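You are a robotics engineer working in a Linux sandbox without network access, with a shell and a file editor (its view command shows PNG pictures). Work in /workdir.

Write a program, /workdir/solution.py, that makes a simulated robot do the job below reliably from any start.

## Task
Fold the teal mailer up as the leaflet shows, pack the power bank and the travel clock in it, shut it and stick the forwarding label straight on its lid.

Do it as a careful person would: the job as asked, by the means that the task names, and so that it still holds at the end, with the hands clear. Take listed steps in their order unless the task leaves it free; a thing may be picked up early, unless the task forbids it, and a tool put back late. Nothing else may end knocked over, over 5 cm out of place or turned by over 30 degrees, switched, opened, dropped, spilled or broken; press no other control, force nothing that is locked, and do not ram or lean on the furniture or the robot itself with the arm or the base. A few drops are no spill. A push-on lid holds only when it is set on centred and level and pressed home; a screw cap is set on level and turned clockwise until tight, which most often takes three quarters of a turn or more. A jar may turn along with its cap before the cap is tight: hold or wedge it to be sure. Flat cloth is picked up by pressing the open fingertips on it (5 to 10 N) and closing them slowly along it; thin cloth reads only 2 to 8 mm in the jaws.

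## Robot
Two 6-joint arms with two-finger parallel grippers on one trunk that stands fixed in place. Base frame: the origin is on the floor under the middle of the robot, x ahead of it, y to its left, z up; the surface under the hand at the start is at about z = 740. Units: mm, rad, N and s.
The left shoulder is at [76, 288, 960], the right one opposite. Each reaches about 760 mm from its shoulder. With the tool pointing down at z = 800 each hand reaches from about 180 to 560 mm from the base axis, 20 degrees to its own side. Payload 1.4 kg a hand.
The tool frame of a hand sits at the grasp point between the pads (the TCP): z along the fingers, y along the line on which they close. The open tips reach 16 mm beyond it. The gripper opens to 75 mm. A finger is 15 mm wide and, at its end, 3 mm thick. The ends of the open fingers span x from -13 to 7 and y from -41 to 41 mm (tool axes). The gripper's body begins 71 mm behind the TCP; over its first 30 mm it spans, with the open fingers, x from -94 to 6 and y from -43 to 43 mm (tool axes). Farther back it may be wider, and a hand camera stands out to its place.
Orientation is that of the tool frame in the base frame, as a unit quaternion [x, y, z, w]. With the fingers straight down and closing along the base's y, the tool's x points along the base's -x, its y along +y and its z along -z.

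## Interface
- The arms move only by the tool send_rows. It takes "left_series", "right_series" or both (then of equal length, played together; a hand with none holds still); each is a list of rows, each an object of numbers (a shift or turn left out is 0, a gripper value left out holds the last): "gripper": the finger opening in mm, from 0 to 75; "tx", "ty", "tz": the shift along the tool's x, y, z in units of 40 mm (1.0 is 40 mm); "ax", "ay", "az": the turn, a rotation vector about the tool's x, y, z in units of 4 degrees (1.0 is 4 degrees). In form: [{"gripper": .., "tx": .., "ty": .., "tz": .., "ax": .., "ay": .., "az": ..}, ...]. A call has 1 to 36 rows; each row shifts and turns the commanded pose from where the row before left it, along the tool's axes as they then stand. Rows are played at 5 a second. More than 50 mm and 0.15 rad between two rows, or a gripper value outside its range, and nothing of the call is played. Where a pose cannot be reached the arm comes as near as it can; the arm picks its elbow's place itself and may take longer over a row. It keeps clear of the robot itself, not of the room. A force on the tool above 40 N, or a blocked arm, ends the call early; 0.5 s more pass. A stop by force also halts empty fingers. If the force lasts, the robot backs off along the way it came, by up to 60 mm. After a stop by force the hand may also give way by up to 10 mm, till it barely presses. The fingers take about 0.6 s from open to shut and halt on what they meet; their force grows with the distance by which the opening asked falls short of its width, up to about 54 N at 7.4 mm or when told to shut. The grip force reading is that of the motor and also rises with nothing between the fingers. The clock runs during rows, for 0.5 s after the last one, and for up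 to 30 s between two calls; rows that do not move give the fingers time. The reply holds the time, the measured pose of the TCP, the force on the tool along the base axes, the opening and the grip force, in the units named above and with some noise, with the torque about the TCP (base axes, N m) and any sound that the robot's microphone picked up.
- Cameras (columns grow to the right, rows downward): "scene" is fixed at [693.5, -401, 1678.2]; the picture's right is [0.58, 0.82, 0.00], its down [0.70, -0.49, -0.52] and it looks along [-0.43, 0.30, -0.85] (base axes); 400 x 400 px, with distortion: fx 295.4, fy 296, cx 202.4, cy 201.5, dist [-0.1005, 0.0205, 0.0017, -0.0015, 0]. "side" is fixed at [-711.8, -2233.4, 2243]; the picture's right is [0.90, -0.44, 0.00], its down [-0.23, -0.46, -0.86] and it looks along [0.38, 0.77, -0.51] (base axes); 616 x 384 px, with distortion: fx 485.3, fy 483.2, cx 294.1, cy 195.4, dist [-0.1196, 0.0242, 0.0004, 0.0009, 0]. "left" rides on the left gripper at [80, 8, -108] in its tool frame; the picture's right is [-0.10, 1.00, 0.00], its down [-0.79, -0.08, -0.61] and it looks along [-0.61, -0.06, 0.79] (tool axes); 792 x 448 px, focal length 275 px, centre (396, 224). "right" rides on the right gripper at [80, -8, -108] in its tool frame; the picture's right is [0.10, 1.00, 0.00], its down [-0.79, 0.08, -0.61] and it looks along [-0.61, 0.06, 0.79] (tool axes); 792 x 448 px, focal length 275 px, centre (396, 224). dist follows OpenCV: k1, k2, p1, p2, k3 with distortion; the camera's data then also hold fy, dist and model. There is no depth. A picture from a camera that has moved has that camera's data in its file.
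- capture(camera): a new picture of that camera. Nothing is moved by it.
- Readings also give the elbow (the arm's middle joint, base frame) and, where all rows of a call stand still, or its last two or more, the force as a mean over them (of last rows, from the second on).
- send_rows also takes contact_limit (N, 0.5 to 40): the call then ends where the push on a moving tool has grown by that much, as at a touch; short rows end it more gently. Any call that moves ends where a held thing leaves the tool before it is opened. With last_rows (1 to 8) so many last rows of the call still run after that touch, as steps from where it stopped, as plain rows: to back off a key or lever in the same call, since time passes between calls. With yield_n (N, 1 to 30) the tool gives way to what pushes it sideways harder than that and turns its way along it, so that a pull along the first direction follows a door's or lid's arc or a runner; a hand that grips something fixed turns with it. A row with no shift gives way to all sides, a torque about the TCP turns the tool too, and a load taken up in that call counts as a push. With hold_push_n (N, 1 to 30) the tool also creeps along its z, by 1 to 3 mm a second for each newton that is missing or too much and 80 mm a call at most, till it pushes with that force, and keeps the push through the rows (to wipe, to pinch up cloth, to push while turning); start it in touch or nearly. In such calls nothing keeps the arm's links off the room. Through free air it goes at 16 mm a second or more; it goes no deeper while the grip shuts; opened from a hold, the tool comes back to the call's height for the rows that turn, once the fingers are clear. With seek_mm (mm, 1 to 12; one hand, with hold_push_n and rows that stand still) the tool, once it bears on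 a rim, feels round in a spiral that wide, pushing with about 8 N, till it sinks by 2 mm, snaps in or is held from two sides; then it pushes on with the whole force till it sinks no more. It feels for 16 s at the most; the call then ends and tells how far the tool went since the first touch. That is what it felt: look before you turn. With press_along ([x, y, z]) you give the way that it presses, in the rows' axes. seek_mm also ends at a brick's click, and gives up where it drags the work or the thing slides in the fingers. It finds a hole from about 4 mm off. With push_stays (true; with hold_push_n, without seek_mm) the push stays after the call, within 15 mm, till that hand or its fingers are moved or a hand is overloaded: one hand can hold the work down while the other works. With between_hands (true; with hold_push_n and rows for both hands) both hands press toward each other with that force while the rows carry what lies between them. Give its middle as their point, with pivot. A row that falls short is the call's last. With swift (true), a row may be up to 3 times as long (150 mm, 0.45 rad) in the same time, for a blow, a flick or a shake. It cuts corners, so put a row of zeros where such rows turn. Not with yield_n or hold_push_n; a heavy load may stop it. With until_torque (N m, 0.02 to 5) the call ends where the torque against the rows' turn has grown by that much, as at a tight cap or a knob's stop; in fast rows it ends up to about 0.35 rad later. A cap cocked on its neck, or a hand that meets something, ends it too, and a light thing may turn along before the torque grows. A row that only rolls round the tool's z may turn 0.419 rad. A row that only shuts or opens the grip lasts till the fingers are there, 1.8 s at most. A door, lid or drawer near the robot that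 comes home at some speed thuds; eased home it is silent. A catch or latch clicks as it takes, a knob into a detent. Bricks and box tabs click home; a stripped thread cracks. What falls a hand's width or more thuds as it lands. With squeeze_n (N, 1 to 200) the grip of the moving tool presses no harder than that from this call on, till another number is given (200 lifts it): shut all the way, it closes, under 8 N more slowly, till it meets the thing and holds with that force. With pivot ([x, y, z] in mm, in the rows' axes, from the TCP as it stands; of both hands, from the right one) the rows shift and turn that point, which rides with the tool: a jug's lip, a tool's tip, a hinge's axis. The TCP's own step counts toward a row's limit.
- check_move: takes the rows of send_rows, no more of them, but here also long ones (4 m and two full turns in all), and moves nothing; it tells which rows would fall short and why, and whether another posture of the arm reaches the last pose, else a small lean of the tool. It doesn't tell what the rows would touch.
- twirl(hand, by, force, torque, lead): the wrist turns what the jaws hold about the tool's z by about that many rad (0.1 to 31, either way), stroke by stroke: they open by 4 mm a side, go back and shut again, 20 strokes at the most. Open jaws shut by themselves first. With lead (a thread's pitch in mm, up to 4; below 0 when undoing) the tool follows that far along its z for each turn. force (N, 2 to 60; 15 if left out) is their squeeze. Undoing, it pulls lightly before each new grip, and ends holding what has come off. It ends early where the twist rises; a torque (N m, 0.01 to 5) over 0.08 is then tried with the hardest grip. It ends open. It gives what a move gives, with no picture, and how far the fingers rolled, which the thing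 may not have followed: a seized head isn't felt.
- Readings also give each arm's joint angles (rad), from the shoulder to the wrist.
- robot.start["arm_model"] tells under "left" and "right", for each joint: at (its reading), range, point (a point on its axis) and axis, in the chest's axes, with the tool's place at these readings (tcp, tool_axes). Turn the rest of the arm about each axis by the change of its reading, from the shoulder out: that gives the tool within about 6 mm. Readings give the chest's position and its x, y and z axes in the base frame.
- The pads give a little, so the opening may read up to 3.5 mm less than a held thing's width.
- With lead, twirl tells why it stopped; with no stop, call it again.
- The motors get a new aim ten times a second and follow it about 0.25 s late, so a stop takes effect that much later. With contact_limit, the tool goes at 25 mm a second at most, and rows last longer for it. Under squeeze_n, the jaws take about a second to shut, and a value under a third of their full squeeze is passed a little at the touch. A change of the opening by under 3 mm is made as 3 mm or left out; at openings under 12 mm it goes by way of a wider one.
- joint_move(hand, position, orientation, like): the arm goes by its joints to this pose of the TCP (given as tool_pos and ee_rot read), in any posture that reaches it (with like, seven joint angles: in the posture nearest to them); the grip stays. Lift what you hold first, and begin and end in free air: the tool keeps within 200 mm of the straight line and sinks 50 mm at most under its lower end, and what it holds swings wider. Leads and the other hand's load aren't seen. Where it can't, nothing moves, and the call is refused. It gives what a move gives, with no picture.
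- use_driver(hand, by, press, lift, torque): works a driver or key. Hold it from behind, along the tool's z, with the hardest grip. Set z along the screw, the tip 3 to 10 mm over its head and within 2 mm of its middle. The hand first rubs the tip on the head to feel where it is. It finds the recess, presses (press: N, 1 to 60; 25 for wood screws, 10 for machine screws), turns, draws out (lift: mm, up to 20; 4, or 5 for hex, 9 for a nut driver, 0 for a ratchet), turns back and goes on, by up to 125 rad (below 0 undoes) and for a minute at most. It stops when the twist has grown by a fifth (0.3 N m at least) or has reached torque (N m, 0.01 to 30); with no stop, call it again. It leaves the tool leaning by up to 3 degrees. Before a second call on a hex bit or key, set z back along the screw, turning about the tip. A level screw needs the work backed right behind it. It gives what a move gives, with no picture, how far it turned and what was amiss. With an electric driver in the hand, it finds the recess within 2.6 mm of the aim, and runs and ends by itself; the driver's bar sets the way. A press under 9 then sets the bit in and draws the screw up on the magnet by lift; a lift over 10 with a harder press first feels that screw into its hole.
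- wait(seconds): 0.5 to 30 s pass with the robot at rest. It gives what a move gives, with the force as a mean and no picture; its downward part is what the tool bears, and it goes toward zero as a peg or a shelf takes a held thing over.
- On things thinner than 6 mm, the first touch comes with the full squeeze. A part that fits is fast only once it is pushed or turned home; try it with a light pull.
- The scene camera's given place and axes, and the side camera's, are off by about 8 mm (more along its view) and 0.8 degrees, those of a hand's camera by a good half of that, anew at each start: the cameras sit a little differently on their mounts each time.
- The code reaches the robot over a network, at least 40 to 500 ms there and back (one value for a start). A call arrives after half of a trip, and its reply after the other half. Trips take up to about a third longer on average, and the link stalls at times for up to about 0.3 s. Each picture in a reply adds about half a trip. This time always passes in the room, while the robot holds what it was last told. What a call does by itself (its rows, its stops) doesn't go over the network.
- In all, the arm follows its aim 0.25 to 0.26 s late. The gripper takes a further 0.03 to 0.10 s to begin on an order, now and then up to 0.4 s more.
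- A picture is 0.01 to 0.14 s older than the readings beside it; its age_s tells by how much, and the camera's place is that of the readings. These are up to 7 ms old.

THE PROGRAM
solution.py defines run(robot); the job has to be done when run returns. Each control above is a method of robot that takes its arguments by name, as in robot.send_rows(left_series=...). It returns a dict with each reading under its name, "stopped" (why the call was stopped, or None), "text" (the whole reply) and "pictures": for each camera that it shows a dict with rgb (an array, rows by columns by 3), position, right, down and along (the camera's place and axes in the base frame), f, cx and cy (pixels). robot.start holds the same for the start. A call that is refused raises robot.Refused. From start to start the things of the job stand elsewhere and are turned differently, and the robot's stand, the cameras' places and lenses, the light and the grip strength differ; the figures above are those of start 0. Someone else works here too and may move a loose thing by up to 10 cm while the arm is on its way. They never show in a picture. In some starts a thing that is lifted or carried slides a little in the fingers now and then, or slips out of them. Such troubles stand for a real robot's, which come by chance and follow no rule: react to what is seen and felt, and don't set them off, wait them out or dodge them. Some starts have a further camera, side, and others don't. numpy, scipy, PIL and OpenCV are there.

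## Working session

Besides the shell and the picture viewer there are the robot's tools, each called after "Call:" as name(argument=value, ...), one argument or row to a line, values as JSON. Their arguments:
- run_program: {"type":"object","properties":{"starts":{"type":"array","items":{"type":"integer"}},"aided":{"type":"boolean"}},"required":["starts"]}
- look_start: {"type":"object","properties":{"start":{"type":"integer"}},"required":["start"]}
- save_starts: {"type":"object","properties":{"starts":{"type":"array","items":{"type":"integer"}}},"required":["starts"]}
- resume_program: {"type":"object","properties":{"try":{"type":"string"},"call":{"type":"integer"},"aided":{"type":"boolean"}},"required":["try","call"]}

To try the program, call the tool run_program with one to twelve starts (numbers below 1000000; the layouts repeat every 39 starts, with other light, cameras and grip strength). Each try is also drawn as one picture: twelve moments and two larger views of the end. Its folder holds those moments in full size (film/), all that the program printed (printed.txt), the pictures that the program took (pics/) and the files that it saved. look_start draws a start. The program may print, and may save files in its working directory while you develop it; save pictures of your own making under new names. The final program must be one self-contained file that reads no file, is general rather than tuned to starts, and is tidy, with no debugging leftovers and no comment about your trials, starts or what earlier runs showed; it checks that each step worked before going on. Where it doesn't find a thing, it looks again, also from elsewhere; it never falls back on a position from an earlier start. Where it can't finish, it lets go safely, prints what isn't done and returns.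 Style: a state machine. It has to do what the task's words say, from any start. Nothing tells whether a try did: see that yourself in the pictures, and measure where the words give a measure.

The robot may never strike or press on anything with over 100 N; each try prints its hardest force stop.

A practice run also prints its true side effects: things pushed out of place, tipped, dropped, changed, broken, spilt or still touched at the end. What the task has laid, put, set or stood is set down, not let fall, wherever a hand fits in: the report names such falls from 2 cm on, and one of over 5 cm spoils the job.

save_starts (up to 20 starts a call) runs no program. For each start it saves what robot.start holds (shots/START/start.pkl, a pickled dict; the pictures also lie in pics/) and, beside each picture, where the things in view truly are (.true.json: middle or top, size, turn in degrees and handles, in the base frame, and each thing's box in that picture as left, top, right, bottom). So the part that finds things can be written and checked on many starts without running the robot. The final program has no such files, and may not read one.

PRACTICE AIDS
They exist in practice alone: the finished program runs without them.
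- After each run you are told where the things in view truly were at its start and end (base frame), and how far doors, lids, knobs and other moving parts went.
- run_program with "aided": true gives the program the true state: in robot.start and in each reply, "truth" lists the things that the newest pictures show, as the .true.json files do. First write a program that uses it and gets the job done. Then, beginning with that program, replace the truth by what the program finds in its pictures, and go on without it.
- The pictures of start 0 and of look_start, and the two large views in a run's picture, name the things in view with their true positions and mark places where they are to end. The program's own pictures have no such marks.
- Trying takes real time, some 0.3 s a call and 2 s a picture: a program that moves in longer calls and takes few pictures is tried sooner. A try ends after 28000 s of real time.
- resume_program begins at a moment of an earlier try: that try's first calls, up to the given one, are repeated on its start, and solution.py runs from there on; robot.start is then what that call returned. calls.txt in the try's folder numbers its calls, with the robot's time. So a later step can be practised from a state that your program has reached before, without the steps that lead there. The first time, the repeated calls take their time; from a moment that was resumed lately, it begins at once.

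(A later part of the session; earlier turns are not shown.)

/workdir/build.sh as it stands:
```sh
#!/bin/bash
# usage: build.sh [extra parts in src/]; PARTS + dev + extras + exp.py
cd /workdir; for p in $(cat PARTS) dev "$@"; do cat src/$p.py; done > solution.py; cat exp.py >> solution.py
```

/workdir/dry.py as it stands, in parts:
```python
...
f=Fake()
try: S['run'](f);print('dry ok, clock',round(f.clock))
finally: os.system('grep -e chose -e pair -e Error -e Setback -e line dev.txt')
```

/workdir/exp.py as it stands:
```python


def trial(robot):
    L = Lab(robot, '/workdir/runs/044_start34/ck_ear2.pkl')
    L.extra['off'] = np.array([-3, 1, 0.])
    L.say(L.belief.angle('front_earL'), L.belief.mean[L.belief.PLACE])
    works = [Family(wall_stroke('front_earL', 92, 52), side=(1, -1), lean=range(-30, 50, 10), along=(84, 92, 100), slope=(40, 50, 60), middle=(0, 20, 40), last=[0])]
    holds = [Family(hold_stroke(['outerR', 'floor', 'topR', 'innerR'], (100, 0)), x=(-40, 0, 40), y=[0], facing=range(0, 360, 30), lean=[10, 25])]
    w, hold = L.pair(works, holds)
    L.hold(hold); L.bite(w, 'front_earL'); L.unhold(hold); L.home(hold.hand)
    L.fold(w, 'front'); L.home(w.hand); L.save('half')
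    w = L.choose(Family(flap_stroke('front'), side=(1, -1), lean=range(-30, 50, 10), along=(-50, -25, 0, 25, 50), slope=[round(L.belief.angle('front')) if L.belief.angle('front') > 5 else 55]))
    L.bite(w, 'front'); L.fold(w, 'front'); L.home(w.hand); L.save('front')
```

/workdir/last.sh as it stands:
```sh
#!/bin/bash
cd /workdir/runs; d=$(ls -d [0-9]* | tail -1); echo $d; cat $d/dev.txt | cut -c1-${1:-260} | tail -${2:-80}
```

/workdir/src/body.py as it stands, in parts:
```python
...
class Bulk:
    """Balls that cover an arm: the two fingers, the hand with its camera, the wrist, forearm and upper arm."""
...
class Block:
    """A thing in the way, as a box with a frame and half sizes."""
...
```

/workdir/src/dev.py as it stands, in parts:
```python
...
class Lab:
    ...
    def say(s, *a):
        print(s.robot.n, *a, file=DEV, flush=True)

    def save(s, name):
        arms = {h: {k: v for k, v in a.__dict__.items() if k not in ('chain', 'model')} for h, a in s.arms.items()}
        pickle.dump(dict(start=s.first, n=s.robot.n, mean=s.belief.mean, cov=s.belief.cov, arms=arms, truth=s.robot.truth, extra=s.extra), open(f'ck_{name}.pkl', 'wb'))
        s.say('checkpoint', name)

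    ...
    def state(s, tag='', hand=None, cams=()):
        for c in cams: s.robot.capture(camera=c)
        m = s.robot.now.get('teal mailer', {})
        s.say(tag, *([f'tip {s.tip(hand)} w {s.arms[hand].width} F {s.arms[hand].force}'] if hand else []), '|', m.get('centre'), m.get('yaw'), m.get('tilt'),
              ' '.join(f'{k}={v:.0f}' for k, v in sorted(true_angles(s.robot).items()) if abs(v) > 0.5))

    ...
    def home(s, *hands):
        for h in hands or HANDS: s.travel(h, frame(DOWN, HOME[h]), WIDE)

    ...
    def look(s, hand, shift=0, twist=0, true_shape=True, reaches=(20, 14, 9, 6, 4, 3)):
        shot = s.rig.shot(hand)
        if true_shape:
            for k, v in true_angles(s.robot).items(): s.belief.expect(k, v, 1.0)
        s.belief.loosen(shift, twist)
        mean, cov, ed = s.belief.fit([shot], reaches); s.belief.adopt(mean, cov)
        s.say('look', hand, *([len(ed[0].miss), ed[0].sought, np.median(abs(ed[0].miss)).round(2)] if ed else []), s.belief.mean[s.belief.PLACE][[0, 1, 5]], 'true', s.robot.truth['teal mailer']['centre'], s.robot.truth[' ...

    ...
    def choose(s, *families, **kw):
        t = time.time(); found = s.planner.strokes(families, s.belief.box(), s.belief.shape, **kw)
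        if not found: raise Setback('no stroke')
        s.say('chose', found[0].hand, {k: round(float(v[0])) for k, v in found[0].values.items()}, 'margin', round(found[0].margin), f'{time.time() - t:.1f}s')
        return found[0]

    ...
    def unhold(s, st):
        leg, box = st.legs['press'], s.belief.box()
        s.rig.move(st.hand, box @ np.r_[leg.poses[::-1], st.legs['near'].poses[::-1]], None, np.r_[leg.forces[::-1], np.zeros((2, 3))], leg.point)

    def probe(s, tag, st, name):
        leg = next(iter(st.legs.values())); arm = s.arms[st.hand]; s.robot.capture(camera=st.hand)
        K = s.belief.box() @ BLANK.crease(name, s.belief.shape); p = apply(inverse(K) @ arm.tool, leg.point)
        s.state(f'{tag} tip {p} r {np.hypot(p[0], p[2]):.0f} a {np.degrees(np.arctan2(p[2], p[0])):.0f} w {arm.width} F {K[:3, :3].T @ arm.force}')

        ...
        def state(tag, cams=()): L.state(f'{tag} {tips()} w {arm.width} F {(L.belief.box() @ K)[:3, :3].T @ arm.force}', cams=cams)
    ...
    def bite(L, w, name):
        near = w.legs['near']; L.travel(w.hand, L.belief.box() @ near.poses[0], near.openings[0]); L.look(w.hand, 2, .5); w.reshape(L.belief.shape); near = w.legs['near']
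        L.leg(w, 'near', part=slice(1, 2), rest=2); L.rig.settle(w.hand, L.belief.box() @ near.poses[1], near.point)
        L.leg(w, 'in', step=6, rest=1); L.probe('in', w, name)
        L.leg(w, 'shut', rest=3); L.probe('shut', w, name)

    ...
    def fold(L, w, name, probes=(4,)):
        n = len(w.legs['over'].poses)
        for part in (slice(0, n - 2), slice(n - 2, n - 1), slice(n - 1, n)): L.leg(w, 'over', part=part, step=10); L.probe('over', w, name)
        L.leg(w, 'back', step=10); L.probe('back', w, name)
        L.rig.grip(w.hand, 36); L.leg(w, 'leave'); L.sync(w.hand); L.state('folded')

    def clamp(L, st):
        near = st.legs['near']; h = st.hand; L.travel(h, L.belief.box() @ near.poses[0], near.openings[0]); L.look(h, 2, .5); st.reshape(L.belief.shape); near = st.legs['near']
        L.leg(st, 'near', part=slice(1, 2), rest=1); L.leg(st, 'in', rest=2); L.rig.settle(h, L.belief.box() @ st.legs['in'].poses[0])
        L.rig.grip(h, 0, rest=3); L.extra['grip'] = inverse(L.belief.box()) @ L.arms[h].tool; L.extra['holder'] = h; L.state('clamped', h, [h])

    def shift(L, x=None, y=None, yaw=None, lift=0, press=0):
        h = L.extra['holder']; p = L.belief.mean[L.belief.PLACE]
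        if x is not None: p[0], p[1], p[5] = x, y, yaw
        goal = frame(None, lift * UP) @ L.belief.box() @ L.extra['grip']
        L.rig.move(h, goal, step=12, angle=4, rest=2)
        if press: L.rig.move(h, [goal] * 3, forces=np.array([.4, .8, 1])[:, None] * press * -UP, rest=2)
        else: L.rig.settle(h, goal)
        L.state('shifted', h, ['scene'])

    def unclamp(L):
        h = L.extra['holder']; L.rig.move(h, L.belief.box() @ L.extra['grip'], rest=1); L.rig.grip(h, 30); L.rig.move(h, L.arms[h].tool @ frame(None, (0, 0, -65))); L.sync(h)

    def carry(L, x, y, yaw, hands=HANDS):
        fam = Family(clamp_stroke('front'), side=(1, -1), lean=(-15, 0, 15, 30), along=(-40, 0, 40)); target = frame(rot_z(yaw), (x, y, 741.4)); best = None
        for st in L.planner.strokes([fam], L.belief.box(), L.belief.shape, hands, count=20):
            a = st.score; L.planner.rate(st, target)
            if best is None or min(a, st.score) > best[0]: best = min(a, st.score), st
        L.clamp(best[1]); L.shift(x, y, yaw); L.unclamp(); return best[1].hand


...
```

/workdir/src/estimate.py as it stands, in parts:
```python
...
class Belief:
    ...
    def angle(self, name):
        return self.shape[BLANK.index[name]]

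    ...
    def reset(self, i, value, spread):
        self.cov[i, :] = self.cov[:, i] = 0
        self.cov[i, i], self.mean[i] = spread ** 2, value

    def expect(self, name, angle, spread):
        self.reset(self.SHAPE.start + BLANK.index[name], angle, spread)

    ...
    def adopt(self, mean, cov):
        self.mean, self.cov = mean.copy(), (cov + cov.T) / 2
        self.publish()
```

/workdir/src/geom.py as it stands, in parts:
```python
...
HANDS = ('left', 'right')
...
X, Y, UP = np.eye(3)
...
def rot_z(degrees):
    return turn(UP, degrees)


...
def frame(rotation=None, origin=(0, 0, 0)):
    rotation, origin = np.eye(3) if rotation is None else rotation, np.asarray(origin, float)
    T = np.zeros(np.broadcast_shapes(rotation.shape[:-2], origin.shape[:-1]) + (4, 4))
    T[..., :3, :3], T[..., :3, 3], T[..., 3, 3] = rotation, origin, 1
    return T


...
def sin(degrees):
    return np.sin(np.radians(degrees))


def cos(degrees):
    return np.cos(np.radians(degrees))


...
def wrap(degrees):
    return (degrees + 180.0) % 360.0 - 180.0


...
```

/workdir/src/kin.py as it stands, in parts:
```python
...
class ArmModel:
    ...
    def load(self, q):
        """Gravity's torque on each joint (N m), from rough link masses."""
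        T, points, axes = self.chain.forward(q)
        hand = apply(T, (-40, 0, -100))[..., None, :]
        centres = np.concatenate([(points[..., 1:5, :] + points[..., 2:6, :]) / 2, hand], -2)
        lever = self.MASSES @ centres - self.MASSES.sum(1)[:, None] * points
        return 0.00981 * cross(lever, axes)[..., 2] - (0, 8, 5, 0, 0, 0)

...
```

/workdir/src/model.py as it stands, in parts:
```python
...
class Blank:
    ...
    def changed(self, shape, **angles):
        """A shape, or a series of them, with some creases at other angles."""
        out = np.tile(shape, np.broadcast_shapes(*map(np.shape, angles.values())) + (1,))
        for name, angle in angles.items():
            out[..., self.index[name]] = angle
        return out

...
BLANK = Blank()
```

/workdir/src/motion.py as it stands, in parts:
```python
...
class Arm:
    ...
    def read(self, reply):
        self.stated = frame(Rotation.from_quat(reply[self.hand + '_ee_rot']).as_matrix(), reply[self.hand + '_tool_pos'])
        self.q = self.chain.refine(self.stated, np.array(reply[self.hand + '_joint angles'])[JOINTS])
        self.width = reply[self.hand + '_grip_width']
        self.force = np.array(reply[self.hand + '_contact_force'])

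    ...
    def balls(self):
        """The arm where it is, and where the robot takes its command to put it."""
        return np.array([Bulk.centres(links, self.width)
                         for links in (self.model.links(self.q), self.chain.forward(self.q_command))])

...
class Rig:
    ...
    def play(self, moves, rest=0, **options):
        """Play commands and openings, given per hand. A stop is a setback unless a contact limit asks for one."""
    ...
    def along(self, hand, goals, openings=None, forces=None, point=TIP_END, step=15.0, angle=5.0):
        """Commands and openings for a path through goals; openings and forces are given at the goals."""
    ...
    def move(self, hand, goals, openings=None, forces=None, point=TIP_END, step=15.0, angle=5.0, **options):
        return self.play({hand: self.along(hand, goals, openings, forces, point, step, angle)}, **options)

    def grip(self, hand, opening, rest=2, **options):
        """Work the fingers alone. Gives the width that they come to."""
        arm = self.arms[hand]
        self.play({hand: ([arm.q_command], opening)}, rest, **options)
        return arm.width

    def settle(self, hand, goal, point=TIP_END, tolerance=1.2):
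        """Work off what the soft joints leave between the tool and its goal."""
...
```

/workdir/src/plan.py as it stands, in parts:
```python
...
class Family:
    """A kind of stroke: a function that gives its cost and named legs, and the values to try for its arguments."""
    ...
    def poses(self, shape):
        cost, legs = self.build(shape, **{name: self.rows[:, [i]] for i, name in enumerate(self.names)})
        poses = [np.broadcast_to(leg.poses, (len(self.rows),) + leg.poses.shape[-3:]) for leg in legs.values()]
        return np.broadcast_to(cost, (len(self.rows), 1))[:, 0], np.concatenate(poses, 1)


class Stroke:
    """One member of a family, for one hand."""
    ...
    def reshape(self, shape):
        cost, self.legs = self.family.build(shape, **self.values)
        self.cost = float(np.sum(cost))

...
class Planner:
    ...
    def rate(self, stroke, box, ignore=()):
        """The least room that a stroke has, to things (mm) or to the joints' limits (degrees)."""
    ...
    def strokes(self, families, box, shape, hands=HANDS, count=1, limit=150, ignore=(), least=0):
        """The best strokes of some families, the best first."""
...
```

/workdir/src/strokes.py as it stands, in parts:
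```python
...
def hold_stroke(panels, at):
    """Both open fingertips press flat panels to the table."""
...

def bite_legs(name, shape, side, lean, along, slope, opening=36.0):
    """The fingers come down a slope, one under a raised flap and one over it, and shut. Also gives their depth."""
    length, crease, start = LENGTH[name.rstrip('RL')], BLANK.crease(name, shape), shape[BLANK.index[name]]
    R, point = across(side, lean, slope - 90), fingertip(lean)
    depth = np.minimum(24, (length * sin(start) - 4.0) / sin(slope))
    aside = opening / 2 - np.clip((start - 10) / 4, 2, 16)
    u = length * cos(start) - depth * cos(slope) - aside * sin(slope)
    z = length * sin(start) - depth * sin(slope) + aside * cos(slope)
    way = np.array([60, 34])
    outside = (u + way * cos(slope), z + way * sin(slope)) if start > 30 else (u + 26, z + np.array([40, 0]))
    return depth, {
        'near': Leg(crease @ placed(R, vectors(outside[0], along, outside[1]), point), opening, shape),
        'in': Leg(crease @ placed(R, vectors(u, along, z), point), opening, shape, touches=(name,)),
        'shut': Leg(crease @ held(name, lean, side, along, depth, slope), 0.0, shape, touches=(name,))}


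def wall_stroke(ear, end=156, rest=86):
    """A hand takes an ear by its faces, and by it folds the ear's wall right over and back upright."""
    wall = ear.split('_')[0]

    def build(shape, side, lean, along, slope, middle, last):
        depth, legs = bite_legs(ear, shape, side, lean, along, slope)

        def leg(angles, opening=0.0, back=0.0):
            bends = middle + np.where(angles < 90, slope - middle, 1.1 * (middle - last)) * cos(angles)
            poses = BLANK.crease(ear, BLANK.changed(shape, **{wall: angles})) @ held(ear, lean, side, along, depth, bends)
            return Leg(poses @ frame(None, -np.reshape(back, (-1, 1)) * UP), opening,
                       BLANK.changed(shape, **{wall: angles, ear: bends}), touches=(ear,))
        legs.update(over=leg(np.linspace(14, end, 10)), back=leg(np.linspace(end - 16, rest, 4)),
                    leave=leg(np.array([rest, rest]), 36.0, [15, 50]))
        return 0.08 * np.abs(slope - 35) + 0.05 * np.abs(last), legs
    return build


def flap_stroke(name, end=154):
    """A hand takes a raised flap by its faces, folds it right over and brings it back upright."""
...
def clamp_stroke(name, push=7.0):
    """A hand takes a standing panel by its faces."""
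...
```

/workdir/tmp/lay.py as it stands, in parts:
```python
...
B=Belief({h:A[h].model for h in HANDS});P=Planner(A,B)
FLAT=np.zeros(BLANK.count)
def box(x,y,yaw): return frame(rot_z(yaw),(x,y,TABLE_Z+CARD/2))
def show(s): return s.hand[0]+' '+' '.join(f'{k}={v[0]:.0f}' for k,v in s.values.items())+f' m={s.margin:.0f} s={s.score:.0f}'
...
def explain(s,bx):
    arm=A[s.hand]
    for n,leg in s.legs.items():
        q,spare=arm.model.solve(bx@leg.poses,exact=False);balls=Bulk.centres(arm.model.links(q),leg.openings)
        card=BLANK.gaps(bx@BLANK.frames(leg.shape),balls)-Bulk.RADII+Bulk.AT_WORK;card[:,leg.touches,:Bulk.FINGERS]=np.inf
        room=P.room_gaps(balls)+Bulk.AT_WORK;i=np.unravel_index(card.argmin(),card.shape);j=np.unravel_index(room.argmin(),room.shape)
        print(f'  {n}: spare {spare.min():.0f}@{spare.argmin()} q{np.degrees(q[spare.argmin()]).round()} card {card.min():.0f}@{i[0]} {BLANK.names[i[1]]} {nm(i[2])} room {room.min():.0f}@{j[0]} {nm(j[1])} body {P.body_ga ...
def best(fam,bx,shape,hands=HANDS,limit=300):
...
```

Call:
resume_program(
  try="044_start34",
  call=79,
  aided=true,
)

```text
start 34: the program ran to its end; ended at 162 s after 0 calls; force stops 0; side effects: none; picture: runs/045_start34/film.png
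truly, at the start (base frame, mm): teal mailer middle [417.0, -26.0, 741.0], turned -120.0 degrees; power bank middle [588.0, -297.0, 748.0], turned -177.0 degrees; teal mailer inside top [420.0, -28.0, 743.0], turned -120.0 degrees; travel clock middle [507.0, -442.0, 749.0], turned -10.0 degrees; forwarding label middle [557.0, 295.0, 815.0], turned -127.0 degrees; teal mailer right inner wall middle [323.0, -190.0, 741.0], turned to 0.0 degrees (shut 90.0, open 0.0); teal mailer right wall top middle [340.0, -161.0, 741.0], turned to -0.0 degrees (shut 90.0, open 0.0); teal mailer right outer wall middle [357.0, -130.0, 741.0], turned to -0.0 degrees (shut 90.0, open 0.0); teal mailer right front ear middle [287.0, -78.0, 741.0], turned to -0.0 degrees (shut 90.0, open 0.0); teal mailer front wall middle [341.0, 17.0, 741.0], turned to 0.0 degrees (shut 90.0, open 0.0); teal mailer right back ear middle [437.0, -165.0, 741.0], turned to -0.0 degrees (shut 90.0, open 0.0); teal mailer left front ear middle [396.0, 112.0, 741.0], turned to -0.0 degrees (shut 90.0, open 0.0); teal mailer left outer wall middle [477.0, 78.0, 741.0], turned to -0.0 degrees (shut 90.0, open 0.0); teal mailer back wall middle [493.0, -70.0, 741.0], turned to -0.0 degrees (shut 90.0, open 0.0); teal mailer right lid wing middle [519.0, -200.0, 741.0], turned to 0.0 degrees (shut 90.0, open 0.0); teal mailer left wall top middle [494.0, 108.0, 741.0], turned to -0.0 degrees (shut 90.0, open 0.0)
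truly, at the end (base frame, mm): teal mailer middle [416.0, -29.0, 742.0], turned -119.0 degrees; power bank middle [588.0, -297.0, 748.0], turned -177.0 degrees; teal mailer inside top [419.0, -31.0, 743.0], turned -119.0 degrees; travel clock middle [507.0, -442.0, 749.0], turned -10.0 degrees; forwarding label middle [557.0, 295.0, 815.0], turned -127.0 degrees; teal mailer left front ear middle [392.0, 107.0, 751.0], turned to 22.9 degrees (shut 90.0, open 0.0); teal mailer left outer wall middle [474.0, 75.0, 742.0], turned to 0.2 degrees (shut 90.0, open 0.0); teal mailer left wall top middle [491.0, 106.0, 742.0], turned to -0.0 degrees (shut 90.0, open 0.0); teal mailer front wall middle [339.0, 13.0, 742.0], turned to 0.0 degrees (shut 90.0, open 0.0); teal mailer left inner wall middle [508.0, 136.0, 742.0], turned to -0.0 degrees (shut 90.0, open 0.0); teal mailer left back ear middle [545.0, 24.0, 742.0], turned to 0.0 degrees (shut 90.0, open 0.0); teal mailer back wall middle [493.0, -72.0, 742.0], turned to -0.0 degrees (shut 90.0, open 0.0); teal mailer right front ear middle [286.0, -83.0, 742.0], turned to 0.0 degrees (shut 90.0, open 0.0); teal mailer right outer wall middle [357.0, -134.0, 742.0], turned to 0.0 degrees (shut 90.0, open 0.0); label feeder middle [596.0, 266.0, 777.0], turned -127.0 degrees; teal mailer left lid wing middle [617.0, -27.0, 742.0], turned to 0.0 degrees (shut 90.0, open 0.0)
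truly, parts that move: teal mailer right inner wall turns from 90 (shut) to 0 (open) degrees: 0 at the start, 0 to 0 on the way, 0 at the end; teal mailer right wall top turns from 90 (shut) to 0 (open) degrees: -0 at the start, -0 to -0 on the way, 0 at the end; teal mailer right outer wall turns from 90 (shut) to 0 (open) degrees: -0 at the start, -0 to -0 on the way, 0 at the end; teal mailer right front ear turns from 90 (shut) to 0 (open) degrees: -0 at the start, -0 to -0 on the way, 0 at the end; teal mailer front wall turns from 90 (shut) to 0 (open) degrees: 0 at the start, 0 to 0 on the way, 0 at the end; teal mailer right back ear turns from 90 (shut) to 0 (open) degrees: -0 at the start, -0 to -0 on the way, -0 at the end; teal mailer left front ear turns from 90 (shut) to 0 (open) degrees: -0 at the start, -0 to 55.6 on the way, 22.9 at the end; teal mailer left outer wall turns from 90 (shut) to 0 (open) degrees: -0 at the start, -0 to 0.2 on the way, 0.2 at the end
```

```bash
cd /workdir && ./last.sh
```

```text
045_start34
79 22.387846137231023 [ 413.4  -25.4  741.4   -0.    -0.  -119.2]
Traceback (most recent call last):
  File "solution.py", line 1433, in run
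    try: trial(robot)
  File "solution.py", line 1443, in trial
    w, hold = L.pair(works, holds)
  File "solution.py", line 1355, in pair
    if w is None: raise Setback('no pair')
<run_path>.Setback: no pair
```

```bash
cd /workdir/tmp && cat > t1.py <<'EOF'
from maps import *
sh=BLANK.changed(FLAT,front_earL=23)
fam=Family(wall_stroke('front_earL', 92, 52), side=(1, -1), lean=range(-30, 50, 10), along=(84, 92, 100), slope=(40, 50, 60), middle=(0, 20, 40), last=[0])
bx=box(414,-25,-120)
ws=P.strokes([fam],bx,sh,['left'],count=10)
for s in ws[:3]: print(show(s))
hf=Family(hold_stroke(['outerR', 'floor', 'topR', 'innerR'], (100, 0)), x=(-40, 0, 40, 80), y=[0], facing=range(0, 360, 30), lean=[10, 25])
hs=P.strokes([hf],bx,sh,['right'],count=60);print(len(hs))
for h in hs[:10]:
    print(show(h),[round(min(map(np.min,map(Bulk.between,h.balls[:,-1],w.balls)))) for w in ws[:5]])
EOF
python3 t1.py
```

```text
l side=1 lean=40 along=100 slope=40 middle=0 last=0 m=14 s=14
l side=1 lean=40 along=100 slope=50 middle=0 last=0 m=13 s=12
l side=1 lean=40 along=100 slope=60 middle=0 last=0 m=12 s=10
59
r x=-40 y=0 facing=150 lean=10 m=17 s=14 [109, 109, 93, 91, 107]
r x=-40 y=0 facing=180 lean=10 m=17 s=14 [129, 132, 119, 116, 133]
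r x=-40 y=0 facing=210 lean=10 m=17 s=14 [121, 124, 111, 108, 125]
r x=-40 y=0 facing=240 lean=10 m=17 s=14 [109, 106, 101, 99, 104]
r x=-40 y=0 facing=270 lean=10 m=17 s=14 [102, 99, 94, 94, 99]
r x=-40 y=0 facing=300 lean=10 m=17 s=14 [103, 101, 94, 92, 100]
r x=-40 y=0 facing=330 lean=10 m=17 s=14 [105, 102, 95, 93, 101]
r x=0 y=0 facing=150 lean=10 m=17 s=14 [145, 145, 132, 130, 144]
r x=0 y=0 facing=180 lean=10 m=17 s=14 [167, 170, 157, 154, 171]
r x=0 y=0 facing=210 lean=10 m=17 s=14 [159, 162, 149, 147, 163]
```

```bash
cd /workdir/tmp && cat > t1.py <<'EOF'
from maps import *
ck=pickle.load(open('/workdir/runs/044_start34/ck_ear2.pkl','rb'));B.adopt(ck['mean'],ck['cov'])
t=ck['truth']['forwarding label'];P.blocks['feeder']=Block(frame(rot_z(t['yaw'] + 90), t['centre']) @ frame(None, (20, 0, -37)), (75, 62, 39))
print(t,ck['truth'].get('label feeder'))
sh=B.shape;bx=B.box();print(sh.round())
fam=Family(wall_stroke('front_earL', 92, 52), side=(1, -1), lean=range(-30, 50, 10), along=(84, 92, 100), slope=(40, 50, 60), middle=(0, 20, 40), last=[0])
s=best(fam,bx,sh,['left']);print(show(s));explain(s,bx)
EOF
python3 t1.py
```

```text
{'name': 'forwarding label', 'centre': [557.0, 295.0, 815.0], 'size': [100.0, 70.0, 0.0], 'yaw': -127.0, 'tilt': 0, 'foot_top_z': [815.0, 816.0]} {'name': 'label feeder', 'centre': [596.0, 266.0, 777.0], 'size': [120.0, 118.0, 75.0], 'yaw': -127.0, 'tilt': 0, 'foot_top_z': [740.0, 815.0]}
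[ 0. -2. -0. -0. -0.  0. -0.  0. -0.  0.  0. 22.  0.  0.  0. -0. -0.]
l side=1 lean=40 along=100 slope=40 middle=0 last=0 m=-22 s=-22
  near: spare 25@0 q[  0.  32. 132. -16.  33.  10.] card 28@1 front_earL tip room 15@1 tip body 90
  in: spare 27@0 q[  5.  40. 136. -33.  35.  17.] card 45@0 front tip room 15@0 tip body 80
  shut: spare 27@0 q[  5.  40. 135. -32.  35.  16.] card 42@0 front tip room 27@0 palm body 81
  over: spare 15@9 q[ 6. 69. 65. 73. 44. 60.] card 14@9 innerL fin room -22@9 wrist body 97
  back: spare 21@0 q[ 6. 66. 70. 67. 43. 44.] card 17@0 innerL fin room -12@0 wrist body 182
  leave: spare 25@1 q[ 3. 54. 78. 63. 45. 20.] card 41@0 innerL fin room 5@1 palm body 188
```

```bash
cd /workdir && sed -i 's/frame(None, (20, 0, -37)), (75, 62, 39))/frame(None, (36, 0, -37)), (72, 61, 39))/' src/dev.py && sed -i "s/wall_stroke('front_earL', 92, 52)/wall_stroke('front_earL', 76, 42)/" exp.py && sed -i "s/print('dry ok, clock',round(f.clock))/print('dry done, clock',round(getattr(f,'clock',0)))/" dry.py && ./build.sh && python3 dry.py 34 2>&1 | tail -5
```

```text
    w, hold = L.pair(works, holds)
  File "/workdir/solution.py", line 1355, in pair
    if w is None: raise Setback('no pair')
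<run_path>.Setback: no pair
dry done, clock 0
```

```bash
cd /workdir && python3 - <<'EOF'
s=open('src/dev.py').read()
s=s.replace('''    def clamp(L, st):''','''    def drag(L, w, x, y, yaw):
        """carry the box by the flap just bitten"""
        p = L.belief.mean[L.belief.PLACE]; a = p[[0, 1, 5]].copy(); b = np.array([x, y, a[2] + wrap(yaw - a[2])]); grip = w.legs['shut'].poses[-1]; goals = []
        for t in np.linspace(0, 1, 7)[1:]:
            p[[0, 1, 5]] = a + t * (b - a); goals.append(L.belief.box() @ grip)
        L.rig.move(w.hand, goals, step=12, angle=4, rest=2); L.rig.settle(w.hand, goals[-1]); L.state('dragged', w.hand, ['scene'])

    def clamp(L, st):''')
open('src/dev.py','w').write(s)
EOF
cat > exp.py <<'EOF'


def trial(robot):
    L = Lab(robot, '/workdir/runs/044_start34/ck_ear2.pkl')
    L.extra['off'] = np.array([-3, 1, 0.]); L.belief.expect('front', 0, .1)
    w = Stroke(Family(wall_stroke('front_earL', 92, 52), side=[1], lean=[40], along=[98], slope=[45], middle=[0], last=[0]), 0, 'left', L.belief.shape)
    hold = L.choose(Family(hold_stroke(['outerR', 'floor', 'topR', 'innerR'], (100, 0)), x=[0], y=[0], facing=[180], lean=[10]), hands=['right'])
    L.hold(hold); L.bite(w, 'front_earL'); L.unhold(hold); L.home(hold.hand)
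    L.drag(w, 390, -70, -125)
    L.planner.rate(w, L.belief.box()); L.say('margin', w.margin)
    L.fold(w, 'front'); L.home(w.hand); L.save('half')
    if L.belief.angle('front') < 5: L.belief.expect('front', 48, 1)
    w = L.choose(Family(flap_stroke('front'), side=(1, -1), lean=range(-30, 50, 10), along=(-50, -25, 0, 25, 50), slope=[round(L.belief.angle('front'))]))
    L.bite(w, 'front'); L.fold(w, 'front'); L.home(w.hand); L.save('front')
EOF
./build.sh && python3 dry.py 34 2>&1 | tail -5; grep margin tmp/dry/dev.txt
```

```text
79 chose right {'x': 0, 'y': 0, 'facing': 180, 'lean': 10} margin 17 0.0s
106 chose right {'side': 1, 'lean': 30, 'along': 50, 'slope': 48} margin 8 0.2s
dry done, clock 78
79 chose right {'x': 0, 'y': 0, 'facing': 180, 'lean': 10} margin 17 0.0s
93 margin -11.717530322744185
106 chose right {'side': 1, 'lean': 30, 'along': 50, 'slope': 48} margin 8 0.2s
```

```bash
cd /workdir/tmp && cat > t1.py <<'EOF'
from maps import *
ck=pickle.load(open('/workdir/runs/044_start34/ck_ear2.pkl','rb'));B.adopt(ck['mean'],ck['cov'])
t=ck['truth']['forwarding label'];P.blocks['feeder']=Block(frame(rot_z(t['yaw'] + 90), t['centre']) @ frame(None, (36, 0, -37)), (72, 61, 39))
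sh=BLANK.changed(FLAT,front_earL=23)
s=Stroke(Family(wall_stroke('front_earL', 92, 52), side=[1], lean=[40], along=[98], slope=[45], middle=[0], last=[0]), 0, 'left', sh)
for p in [(390,-70,-125),(390,-70,-110),(400,-40,-105),(380,-30,-110),(390,-60,-100)]:
    P.rate(s,box(*p));print(p,s.margin)
explain(s,box(390,-70,-125))
EOF
python3 t1.py
```

```text
(390, -70, -125) -10.9221785868802
(390, -70, -110) 13.678869558373421
(400, -40, -105) 2.7388082354456955
(380, -30, -110) -8.876803529899181
(390, -60, -100) -14.803520664184447
  near: spare 31@0 q[ 10.  31. 129. -12.  39.  11.] card 25@1 front_earL tip room 17@1 tip body 97
  in: spare 33@0 q[ 14.  38. 132. -28.  41.  16.] card 43@0 front tip room 17@0 tip body 83
  shut: spare 33@0 q[ 14.  37. 132. -26.  41.  16.] card 43@0 front tip room 35@0 tip body 83
  over: spare 12@9 q[13. 72. 59. 76. 44. 60.] card 13@9 innerL fin room -11@9 wrist body 99
  back: spare 16@0 q[13. 70. 61. 72. 43. 44.] card 16@0 innerL fin room -2@0 wrist body 184
  leave: spare 21@1 q[11. 58. 69. 67. 46. 21.] card 44@0 innerL fin room 44@0 wrist body 191
```

```bash
cd /workdir && sed -i 's/L.drag(w, 390, -70, -125)/L.drag(w, 390, -58, -109)/' exp.py && ./build.sh && python3 dry.py 34 2>&1 | tail -5; grep margin tmp/dry/dev.txt
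```

```text
79 chose right {'x': 0, 'y': 0, 'facing': 180, 'lean': 10} margin 17 0.0s
107 chose right {'side': 1, 'lean': 30, 'along': 50, 'slope': 48} margin 8 0.1s
dry done, clock 78
79 chose right {'x': 0, 'y': 0, 'facing': 180, 'lean': 10} margin 17 0.0s
94 margin 9.467827452672765
107 chose right {'side': 1, 'lean': 30, 'along': 50, 'slope': 48} margin 8 0.1s
```

Call:
resume_program(
  try="044_start34",
  call=79,
  aided=true,
)

```text
start 34: the program ran to its end; ended at 269 s after 55 calls; force stops 0; side effects: none; picture: runs/046_start34/film.png
truly, at the start (base frame, mm): teal mailer middle [417.0, -26.0, 741.0], turned -120.0 degrees; power bank middle [588.0, -297.0, 748.0], turned -177.0 degrees; teal mailer inside top [420.0, -28.0, 743.0], turned -120.0 degrees; travel clock middle [507.0, -442.0, 749.0], turned -10.0 degrees; forwarding label middle [557.0, 295.0, 815.0], turned -127.0 degrees; teal mailer right inner wall middle [323.0, -190.0, 741.0], turned to 0.0 degrees (shut 90.0, open 0.0); teal mailer right wall top middle [340.0, -161.0, 741.0], turned to -0.0 degrees (shut 90.0, open 0.0); teal mailer right outer wall middle [357.0, -130.0, 741.0], turned to -0.0 degrees (shut 90.0, open 0.0); teal mailer right front ear middle [287.0, -78.0, 741.0], turned to -0.0 degrees (shut 90.0, open 0.0); teal mailer front wall middle [341.0, 17.0, 741.0], turned to 0.0 degrees (shut 90.0, open 0.0); teal mailer right back ear middle [437.0, -165.0, 741.0], turned to -0.0 degrees (shut 90.0, open 0.0); teal mailer left front ear middle [396.0, 112.0, 741.0], turned to -0.0 degrees (shut 90.0, open 0.0); teal mailer left outer wall middle [477.0, 78.0, 741.0], turned to -0.0 degrees (shut 90.0, open 0.0); teal mailer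 back wall middle [493.0, -70.0, 741.0], turned to -0.0 degrees (shut 90.0, open 0.0); teal mailer right lid wing middle [519.0, -200.0, 741.0], turned to 0.0 degrees (shut 90.0, open 0.0); teal mailer left wall top middle [494.0, 108.0, 741.0], turned to -0.0 degrees (shut 90.0, open 0.0)
truly, at the end (base frame, mm): teal mailer middle [385.0, -59.0, 742.0], turned -111.0 degrees; power bank middle [588.0, -297.0, 748.0], turned -177.0 degrees; teal mailer inside top [389.0, -61.0, 743.0], turned -111.0 degrees; travel clock middle [507.0, -442.0, 749.0], turned -10.0 degrees; forwarding label middle [557.0, 295.0, 815.0], turned -127.0 degrees; teal mailer right inner wall middle [318.0, -236.0, 742.0], turned to 0.1 degrees (shut 90.0, open 0.0); teal mailer right wall top middle [330.0, -204.0, 742.0], turned to 0.3 degrees (shut 90.0, open 0.0); teal mailer right front ear middle [287.0, -139.0, 771.0], turned to -3.9 degrees (shut 90.0, open 0.0); teal mailer right outer wall middle [342.0, -171.0, 742.0], turned to 0.4 degrees (shut 90.0, open 0.0); teal mailer right back ear middle [427.0, -193.0, 742.0], turned to 1.3 degrees (shut 90.0, open 0.0); teal mailer left front ear middle [366.0, 66.0, 771.0], turned to -3.2 degrees (shut 90.0, open 0.0); teal mailer front wall middle [327.0, -37.0, 772.0], turned to 79.7 degrees (shut 90.0, open 0.0); teal mailer right lid wing middle [513.0, -216.0, 742.0], turned to 1.3 degrees (shut 90.0, open 0.0); teal mailer left inner wall middle [453.0, 117.0, 744.0], turned to 1.2 degrees (shut 90.0, open 0.0); teal mailer left wall top middle [441.0, 85.0, 742.0], turned to 1.1 degrees (shut 90.0, open 0.0); teal mailer back wall middle [468.0, -91.0, 741.0], turned to 0.0 degrees (shut 90.0, open 0.0)
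truly, parts that move: teal mailer right inner wall turns from 90 (shut) to 0 (open) degrees: 0 at the start, 0 to 0.1 on the way, 0.1 at the end; teal mailer right wall top turns from 90 (shut) to 0 (open) degrees: -0 at the start, -0 to 0.3 on the way, 0.3 at the end; teal mailer right outer wall turns from 90 (shut) to 0 (open) degrees: -0 at the start, -0 to 1.4 on the way, 0.4 at the end; teal mailer right front ear turns from 90 (shut) to 0 (open) degrees: -0 at the start, -10.1 to -0 on the way, -3.9 at the end; teal mailer front wall turns from 90 (shut) to 0 (open) degrees: 0 at the start, 0 to 142.5 on the way, 79.7 at the end; teal mailer right back ear turns from 90 (shut) to 0 (open) degrees: -0 at the start, -0 to 1.4 on the way, 1.3 at the end; teal mailer left front ear turns from 90 (shut) to 0 (open) degrees: -0 at the start, -10 to 45.1 on the way, -3.2 at the end; teal mailer left outer wall turns from 90 (shut) to 0 (open) degrees: -0 at the start, -7.4 to 0.8 on the way, 0.4 at the end
```

```bash
cd /workdir && ./last.sh
```

```text
046_start34
79 chose right {'x': 0, 'y': 0, 'facing': 180, 'lean': 10} margin 17 0.0s
84 look left 259 296 0.2 [ 412.7  -26.2 -119.1] true [416.0, -29.0, 741.0] -119.0
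90 in tip [21.3 96.1 15.4] r 26 a 36 w 36.0 F [ 2.3 -1.2 -3.3] | [416.0, -29.0, 741.0] -119.0 0 front_earL=23
92 shut tip [21.3 92.6 21.9] r 31 a 46 w 2.1 F [ 0.8 -1.   0.2] | [416.0, -29.0, 741.0] -119.0 0 front_earL=45
99 dragged tip [-106.3  -94.9   22.6] w 2.1 F [ 0.6 -0.9  0.1] | [390.0, -59.0, 742.0] -109.0 0 front_earL=45
99 margin 11.06488945736701
101 over tip [  -5.4 -114.7   43.6] r 44 a 97 w 2.1 F [3.4 2.5 3.3] | [398.0, -66.0, 745.0] -111.0 2 back=2 back_earL=1 front=68 front_earL=11 outerL=1 wingL=1
103 over tip [  -4.8 -114.1   42.3] r 43 a 96 w 2.1 F [-0.1  1.1  2.2] | [394.0, -65.0, 743.0] -110.0 1 back=1 back_earL=1 front=79 front_earL=4 outerL=1 wingL=1
105 over tip [  -7.7 -113.6   43.9] r 45 a 100 w 2.1 F [3.7 3.  2.9] | [395.0, -65.0, 744.0] -110.0 2 back=2 back_earL=1 front=87 outerL=1 wingL=1
107 back tip [  14.7 -110.7   41. ] r 44 a 70 w 2.1 F [-3.3 -1.7 -2. ] | [383.0, -61.0, 741.0] -111.0 0 back_earL=1 front=54 front_earL=25 outerL=1 wingL=1
111 look left 236 315 0.2 [ 384.   -58.6 -111.2] true [383.0, -61.0, 742.0] -111.0
111 folded | [383.0, -61.0, 742.0] -111.0 0 back_earL=1 front=45 front_earL=18 outerL=1 wingL=1
112 checkpoint half
112 chose right {'side': 1, 'lean': 40, 'along': -25, 'slope': 46} margin 5 0.1s
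114 look right 111 121 0.19 [ 382.6  -58.9 -111. ] true [383.0, -61.0, 742.0] -111.0
119 in tip [ 23.2 -24.3  30.2] r 38 a 52 w 36.0 F [ 1.5 -0.4  3. ] | [383.0, -61.0, 742.0] -111.0 0 back_earL=1 front=45 front_earL=18 outerL=1
121 shut tip [ 28.6 -25.1  26.2] r 39 a 42 w 2.6 F [-0.2  3.3  3.2] | [384.0, -60.0, 742.0] -110.0 0 back_earL=1 front=46 front_earL=18
123 over tip [-31.2 -35.   37.2] r 49 a 130 w 2.6 F [3.9 1.9 1.9] | [402.0, -55.0, 746.0] -111.0 2 back=1 back_earL=1 back_earR=1 front=117 front_earL=18 innerL=2 outerL=-7 outerR=1 topL=3
125 over tip [-38.6 -35.   29. ] r 48 a 143 w 2.6 F [3.6 1.9 4.1] | [397.0, -55.0, 744.0] -111.0 1 back=1 back_earL=1 back_earR=1 front=134 front_earL=3 front_earR=-2 innerL=1 outerL=-3 outerR=1 topL=1
127 over tip [-45.6 -37.4  35.3] r 58 a 142 w 2.9 F [ 2.4 -0.8  7.9] | [400.0, -54.0, 750.0] -112.0 8 back=8 back_earL=1 back_earR=1 front=142 front_earL=-10 front_earR=-10 innerL=1 outerR=1 topL=1
129 back tip [  6.  -23.6  35.9] r 36 a 80 w 2.6 F [-2.1 -3.4 -2. ] | [386.0, -60.0, 743.0] -111.0 1 back_earL=1 back_earR=1 front=86 front_earL=-3 front_earR=-4 innerL=1 outerR=1 topL=1
133 look right 196 214 0.17 [ 383.   -59.  -111.2] true [385.0, -59.0, 742.0] -111.0
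133 folded | [385.0, -59.0, 742.0] -111.0 0 back_earL=1 back_earR=1 front=80 front_earL=-3 front_earR=-4 topL=1
134 checkpoint front
```

```bash
cd /workdir && python3 - <<'EOF'
s=open('src/dev.py').read()
s=s.replace('''        goal = frame(None, lift * UP) @ L.belief.box() @ L.extra['grip']
''','''        i = L.belief.PLACE.start
        for k, v, sp in ((2, 741.4 + lift, 4 if lift else .05), (3, 0, 3 if lift else .02), (4, 0, 3 if lift else .02)): L.belief.reset(i + k, v, sp)
        goal = L.belief.box() @ L.extra['grip']
''')
s=s.replace("L.belief.mean[s.belief.PLACE][[0, 1, 5]]","L.belief.mean[s.belief.PLACE]").replace("s.belief.mean[s.belief.PLACE][[0, 1, 5]]","s.belief.mean[s.belief.PLACE]")
s=s.replace('''    def carry(L, x, y, yaw, hands=HANDS):
        fam = Family(clamp_stroke('front'), side=(1, -1), lean=(-15, 0, 15, 30), along=(-40, 0, 40));''','''    def carry(L, x, y, yaw, hands=HANDS, keep=False, sides=(1, -1), alongs=(-40, 0, 40), leans=(-15, 0, 15, 30)):
        fam = Family(clamp_stroke('front'), side=sides, lean=leans, along=alongs);''')
s=s.replace("L.clamp(best[1]); L.shift(x, y, yaw); L.unclamp(); return best[1].hand","L.say('carry', best[1].hand, best[1].values, best[0]); L.clamp(best[1]); L.shift(x, y, yaw)\n        if not keep: L.unclamp()\n        return best[1].hand")
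open('src/dev.py','w').write(s)
EOF
cd tmp && cat > t1.py <<'EOF'
from maps import *
ck=pickle.load(open('/workdir/runs/046_start34/ck_front.pkl','rb'));B.adopt(ck['mean'],ck['cov'])
sh=B.shape;print(sh.round())
fam=Family(wall_stroke('back_earR'), side=[-1], lean=(-32,-26,-20), along=[100], slope=(50,60,75), middle=(-20,0,20), last=(-15,-30))
cl=Family(clamp_stroke('front'), side=(1, -1), lean=(-15, 0, 15, 30), along=(-40, 0, 40))
for p in [(420,20,-125),(420,50,-135),(417,-26,-120),(440,50,-130)]:
    s=best(fam,box(*p),BLANK.changed(sh,back_earR=20),['right']);print(p,show(s))
    for c in P.strokes([cl],box(*p),sh,['left'],count=4): print('   ',show(c),round(min(map(np.min,map(Bulk.between,c.balls[:,-1],s.balls[:,:4])))))
EOF
python3 t1.py
```

```text
[ 0. 81.  0. -0. -0. -4.  1. -0.  0.  0.  0. -4.  1.  1.  1.  2.  0.]
(420, 20, -125) r side=-1 lean=-26 along=100 slope=50 middle=0 last=-30 m=6 s=4
    l side=1 lean=15 along=-40 m=26 s=14 170
    l side=1 lean=15 along=0 m=19 s=14 147
    l side=-1 lean=15 along=-40 m=24 s=14 180
    l side=-1 lean=15 along=0 m=30 s=14 161
(420, 50, -135) r side=-1 lean=-26 along=100 slope=50 middle=0 last=-30 m=6 s=3
    l side=1 lean=15 along=-40 m=32 s=14 170
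    l side=1 lean=15 along=0 m=37 s=14 146
    l side=1 lean=15 along=40 m=30 s=14 129
    l side=-1 lean=15 along=40 m=19 s=14 133
(417, -26, -120) r side=-1 lean=-26 along=100 slope=50 middle=0 last=-30 m=6 s=4
    l side=-1 lean=15 along=-40 m=37 s=14 181
    l side=-1 lean=15 along=0 m=43 s=14 161
    l side=-1 lean=15 along=40 m=32 s=14 134
    l side=1 lean=0 along=-40 m=23 s=14 193
(440, 50, -130) r side=-1 lean=-26 along=100 slope=50 middle=0 last=-30 m=6 s=3
    l side=1 lean=15 along=-40 m=32 s=14 170
    l side=1 lean=15 along=0 m=32 s=14 146
    l side=1 lean=15 along=40 m=25 s=14 129
    l side=-1 lean=15 along=0 m=18 s=14 161
```

```bash
cd /workdir && python3 - <<'EOF'
s=open('src/strokes.py').read()
s=s.replace('''def bite_legs(name, shape, side, lean, along, slope, opening=36.0):''','''def bite_legs(name, shape, side, lean, along, slope, aloft=False):''')
s=s.replace('''    depth = np.minimum(24, (length * sin(start) - 4.0) / sin(slope))
    aside = opening / 2 - np.clip((start - 10) / 4, 2, 16)
''','''    depth = 22.0 if aloft else np.minimum(24, (length * sin(start) - 4.0) / sin(slope))
    opening = 54.0 if aloft else 36.0
    aside = opening / 2 - (6 if aloft else np.clip((start - 10) / 4, 2, 16))
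''')
s=s.replace("outside = (u + way * cos(slope), z + way * sin(slope)) if start > 30 else","outside = (u + way * cos(slope), z + way * sin(slope)) if start > 30 or aloft else")
s=s.replace("def wall_stroke(ear, end=156, rest=86):","def wall_stroke(ear, end=156, rest=86, aloft=False):").replace("bite_legs(ear, shape, side, lean, along, slope)","bite_legs(ear, shape, side, lean, along, slope, aloft)")
open('src/strokes.py','w').write(s)
EOF
cat > exp.py <<'EOF'


def trial(robot):
    L = Lab(robot, '/workdir/runs/046_start34/ck_front.pkl')
    L.carry(420, 20, -125, ['left'], True, [-1], [0], [15]); L.save('clamped')
    L.shift(lift=30)
    w = Stroke(Family(wall_stroke('back_earR', aloft=True), side=[-1], lean=[-26], along=[100], slope=[50], middle=[0], last=[-25]), 0, 'right', L.belief.shape)
    L.bite(w, 'back_earR')
    i = L.belief.PLACE.start
    for k, v, sp in ((2, 741.4, .05), (3, 0, .02), (4, 0, .02)): L.belief.reset(i + k, v, sp)
    w.reshape(BLANK.changed(L.belief.shape, back=0))
    box = L.belief.box()
    a = L.rig.along('left', box @ L.extra['grip'], step=8); b = L.rig.along('right', box @ w.legs['shut'].poses, step=8)
    L.rig.play({'left': a, 'right': b}, rest=2); L.probe('down', w, 'back_earR')
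    L.rig.grip('left', 30); L.rig.move('left', L.arms['left'].tool @ frame(None, (0, 0, -65))); L.belief.expect('back_earR', 50, 1); L.home('left')
    L.fold(w, 'back'); L.home('right'); L.save('back')
EOF
./build.sh && python3 dry.py 34 2>&1 | tail -5
```

```text
dry done, clock 71
```

Call:
resume_program(
  try="046_start34",
  call=134,
  aided=true,
)

```text
start 34: the program ran to its end; ended at 359 s after 45 calls; force stops 0; side effects: none; picture: runs/047_start34/film.png
truly, at the start (base frame, mm): teal mailer middle [417.0, -26.0, 741.0], turned -120.0 degrees; power bank middle [588.0, -297.0, 748.0], turned -177.0 degrees; teal mailer inside top [420.0, -28.0, 743.0], turned -120.0 degrees; travel clock middle [507.0, -442.0, 749.0], turned -10.0 degrees; forwarding label middle [557.0, 295.0, 815.0], turned -127.0 degrees; teal mailer right inner wall middle [323.0, -190.0, 741.0], turned to 0.0 degrees (shut 90.0, open 0.0); teal mailer right wall top middle [340.0, -161.0, 741.0], turned to -0.0 degrees (shut 90.0, open 0.0); teal mailer right outer wall middle [357.0, -130.0, 741.0], turned to -0.0 degrees (shut 90.0, open 0.0); teal mailer right front ear middle [287.0, -78.0, 741.0], turned to -0.0 degrees (shut 90.0, open 0.0); teal mailer front wall middle [341.0, 17.0, 741.0], turned to 0.0 degrees (shut 90.0, open 0.0); teal mailer right back ear middle [437.0, -165.0, 741.0], turned to -0.0 degrees (shut 90.0, open 0.0); teal mailer left front ear middle [396.0, 112.0, 741.0], turned to -0.0 degrees (shut 90.0, open 0.0); teal mailer left outer wall middle [477.0, 78.0, 741.0], turned to -0.0 degrees (shut 90.0, open 0.0); teal mailer back wall middle [493.0, -70.0, 741.0], turned to -0.0 degrees (shut 90.0, open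 0.0); teal mailer right lid wing middle [519.0, -200.0, 741.0], turned to 0.0 degrees (shut 90.0, open 0.0); teal mailer left wall top middle [494.0, 108.0, 741.0], turned to -0.0 degrees (shut 90.0, open 0.0)
truly, at the end (base frame, mm): teal mailer middle [436.0, 31.0, 741.0], turned -124.0 degrees; power bank middle [588.0, -297.0, 748.0], turned -177.0 degrees; teal mailer inside top [439.0, 29.0, 743.0], turned -124.0 degrees; travel clock middle [507.0, -442.0, 749.0], turned -10.0 degrees; forwarding label middle [557.0, 295.0, 815.0], turned -127.0 degrees; teal mailer right inner wall middle [330.0, -126.0, 744.0], turned to 0.2 degrees (shut 90.0, open 0.0); teal mailer right lid wing middle [446.0, -97.0, 858.0], turned to 1.2 degrees (shut 90.0, open 0.0); teal mailer left front ear middle [444.0, 158.0, 771.0], turned to -3.1 degrees (shut 90.0, open 0.0); teal mailer right wall top middle [349.0, -97.0, 742.0], turned to 1.2 degrees (shut 90.0, open 0.0); teal mailer right back ear middle [425.0, -94.0, 771.0], turned to 3.1 degrees (shut 90.0, open 0.0); teal mailer front wall middle [384.0, 66.0, 772.0], turned to 78.3 degrees (shut 90.0, open 0.0); teal mailer right outer wall middle [369.0, -68.0, 742.0], turned to 0.6 degrees (shut 90.0, open 0.0); teal mailer right front ear middle [321.0, -24.0, 771.0], turned to -3.8 degrees (shut 90.0, open 0.0); teal mailer left outer wall middle [503.0, 131.0, 742.0], turned to 0.1 degrees (shut 90.0, open 0.0); teal mailer left wall top middle [523.0, 159.0, 742.0], turned to -0.2 degrees (shut 90.0, open 0.0); teal mailer left inner wall middle [542.0, 188.0, 742.0], turned to -0.1 degrees (shut 90.0, open 0.0)
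truly, parts that move: teal mailer right inner wall turns from 90 (shut) to 0 (open) degrees: 0 at the start, 0 to 0.2 on the way, 0.2 at the end; teal mailer right wall top turns from 90 (shut) to 0 (open) degrees: -0 at the start, -0 to 1.4 on the way, 1.2 at the end; teal mailer right outer wall turns from 90 (shut) to 0 (open) degrees: -0 at the start, -0 to 2.7 on the way, 0.6 at the end; teal mailer right front ear turns from 90 (shut) to 0 (open) degrees: -0 at the start, -10.1 to -0 on the way, -3.8 at the end; teal mailer front wall turns from 90 (shut) to 0 (open) degrees: 0 at the start, 0 to 142.5 on the way, 78.3 at the end; teal mailer right back ear turns from 90 (shut) to 0 (open) degrees: -0 at the start, -25.1 to 48.9 on the way, 3.1 at the end; teal mailer left front ear turns from 90 (shut) to 0 (open) degrees: -0 at the start, -10 to 45.1 on the way, -3.1 at the end; teal mailer left outer wall turns from 90 (shut) to 0 (open) degrees: -0 at the start, -7.4 to 0.8 on the way, 0.1 at the end
```

```bash
cd /workdir && ./last.sh
```

```text
047_start34
134 carry left {'side': array([-1.]), 'lean': array([15.]), 'along': array([0.])} 13.75
136 look left 194 229 0.21 [ 382.9  -58.3  741.4   -0.    -0.  -111.4] true [385.0, -59.0, 742.0] -111.0
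143 clamped tip [  3.2 -62.8  36.7] w 2.6 F [-4.1  3.6  0.5] | [385.0, -59.0, 742.0] -111.0 0 back_earL=1 back_earR=1 front=81 front_earL=-3 front_earR=-4 innerL=1 topL=1
148 shifted tip [  2.6 -64.4  36.5] w 2.6 F [-2.9  3.6  1.2] | [420.0, 21.0, 742.0] -125.0 0 back_earL=1 back_earR=1 front=82 front_earL=-3 front_earR=-4 innerL=1 topL=1
148 checkpoint clamped
153 shifted tip [  2.8 -62.7  35.5] w 2.6 F [ 3.8 -1.  -1. ] | [421.0, 21.0, 765.0] -125.0 6 back=1 back_earL=1 back_earR=1 front=76 front_earL=-3 front_earR=-4 innerL=1 topL=1
155 look right 197 321 0.26 [ 419.3   19.5  767.2   -4.9    0.  -124.8] true [421.0, 21.0, 765.0] -125.0
159 in tip [25.7 98.1  7.6] r 27 a 17 w 53.4 F [ 6.  -5.9  6.5] | [420.0, 22.0, 763.0] -124.0 6 back=1 back_earR=2 front=76 front_earL=-3 front_earR=-4 lid=1 wingR=1
161 shut tip [17.7 98.5 23. ] r 29 a 52 w 1.8 F [-0.7  2.9 -1.5] | [423.0, 30.0, 761.0] -123.0 7 back_earR=49 front=75 front_earL=-3 front_earR=-4 lid=5 wingR=1
163 down tip [18.8 97.3 34.6] r 39 a 61 w 1.8 F [1.4 5.1 1.3] | [421.0, 30.0, 744.0] -123.0 2 back=-5 back_earR=48 front=85 front_earL=-3 front_earR=-4 lid=4 outerR=1 wingR=1
168 over tip [ -23.5 -107.4   44.1] r 50 a 118 w 1.8 F [1.2 0.4 2.6] | [417.0, 42.0, 742.0] -121.0 0 back=122 back_earR=-14 front=78 front_earR=-4 tuck=1 wingR=1
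170 over tip [ -31.9 -105.1   41.5] r 52 a 128 w 1.8 F [-0.5 -1.2  7. ] | [419.0, 43.0, 742.0] -122.0 0 back=138 back_earR=-19 front=78 front_earR=-4 tuck=1 wingR=1
172 over tip [ -34.9 -102.2   43. ] r 55 a 129 w 2.4 F [-1.3 -2.   8.6] | [419.0, 43.0, 742.0] -122.0 0 back=144 back_earR=-25 front=78 front_earR=-4 tuck=1 wingR=1
174 back tip [   6.1 -113.1   42.4] r 43 a 82 w 1.8 F [-1.6 -0.7  3.8] | [436.0, 32.0, 750.0] -124.0 4 back=86 back_earR=4 front=78 front_earR=-4 outerR=3 topR=1 tuck=1 wingR=1
178 look right 373 430 0.33 [ 435.4   33.8  741.4    0.    -0.  -124.4] true [436.0, 31.0, 741.0] -124.0
178 folded | [436.0, 31.0, 741.0] -124.0 0 back=78 back_earR=3 front=78 front_earR=-4 outerR=1 topR=1 tuck=1 wingR=1
179 checkpoint back
```

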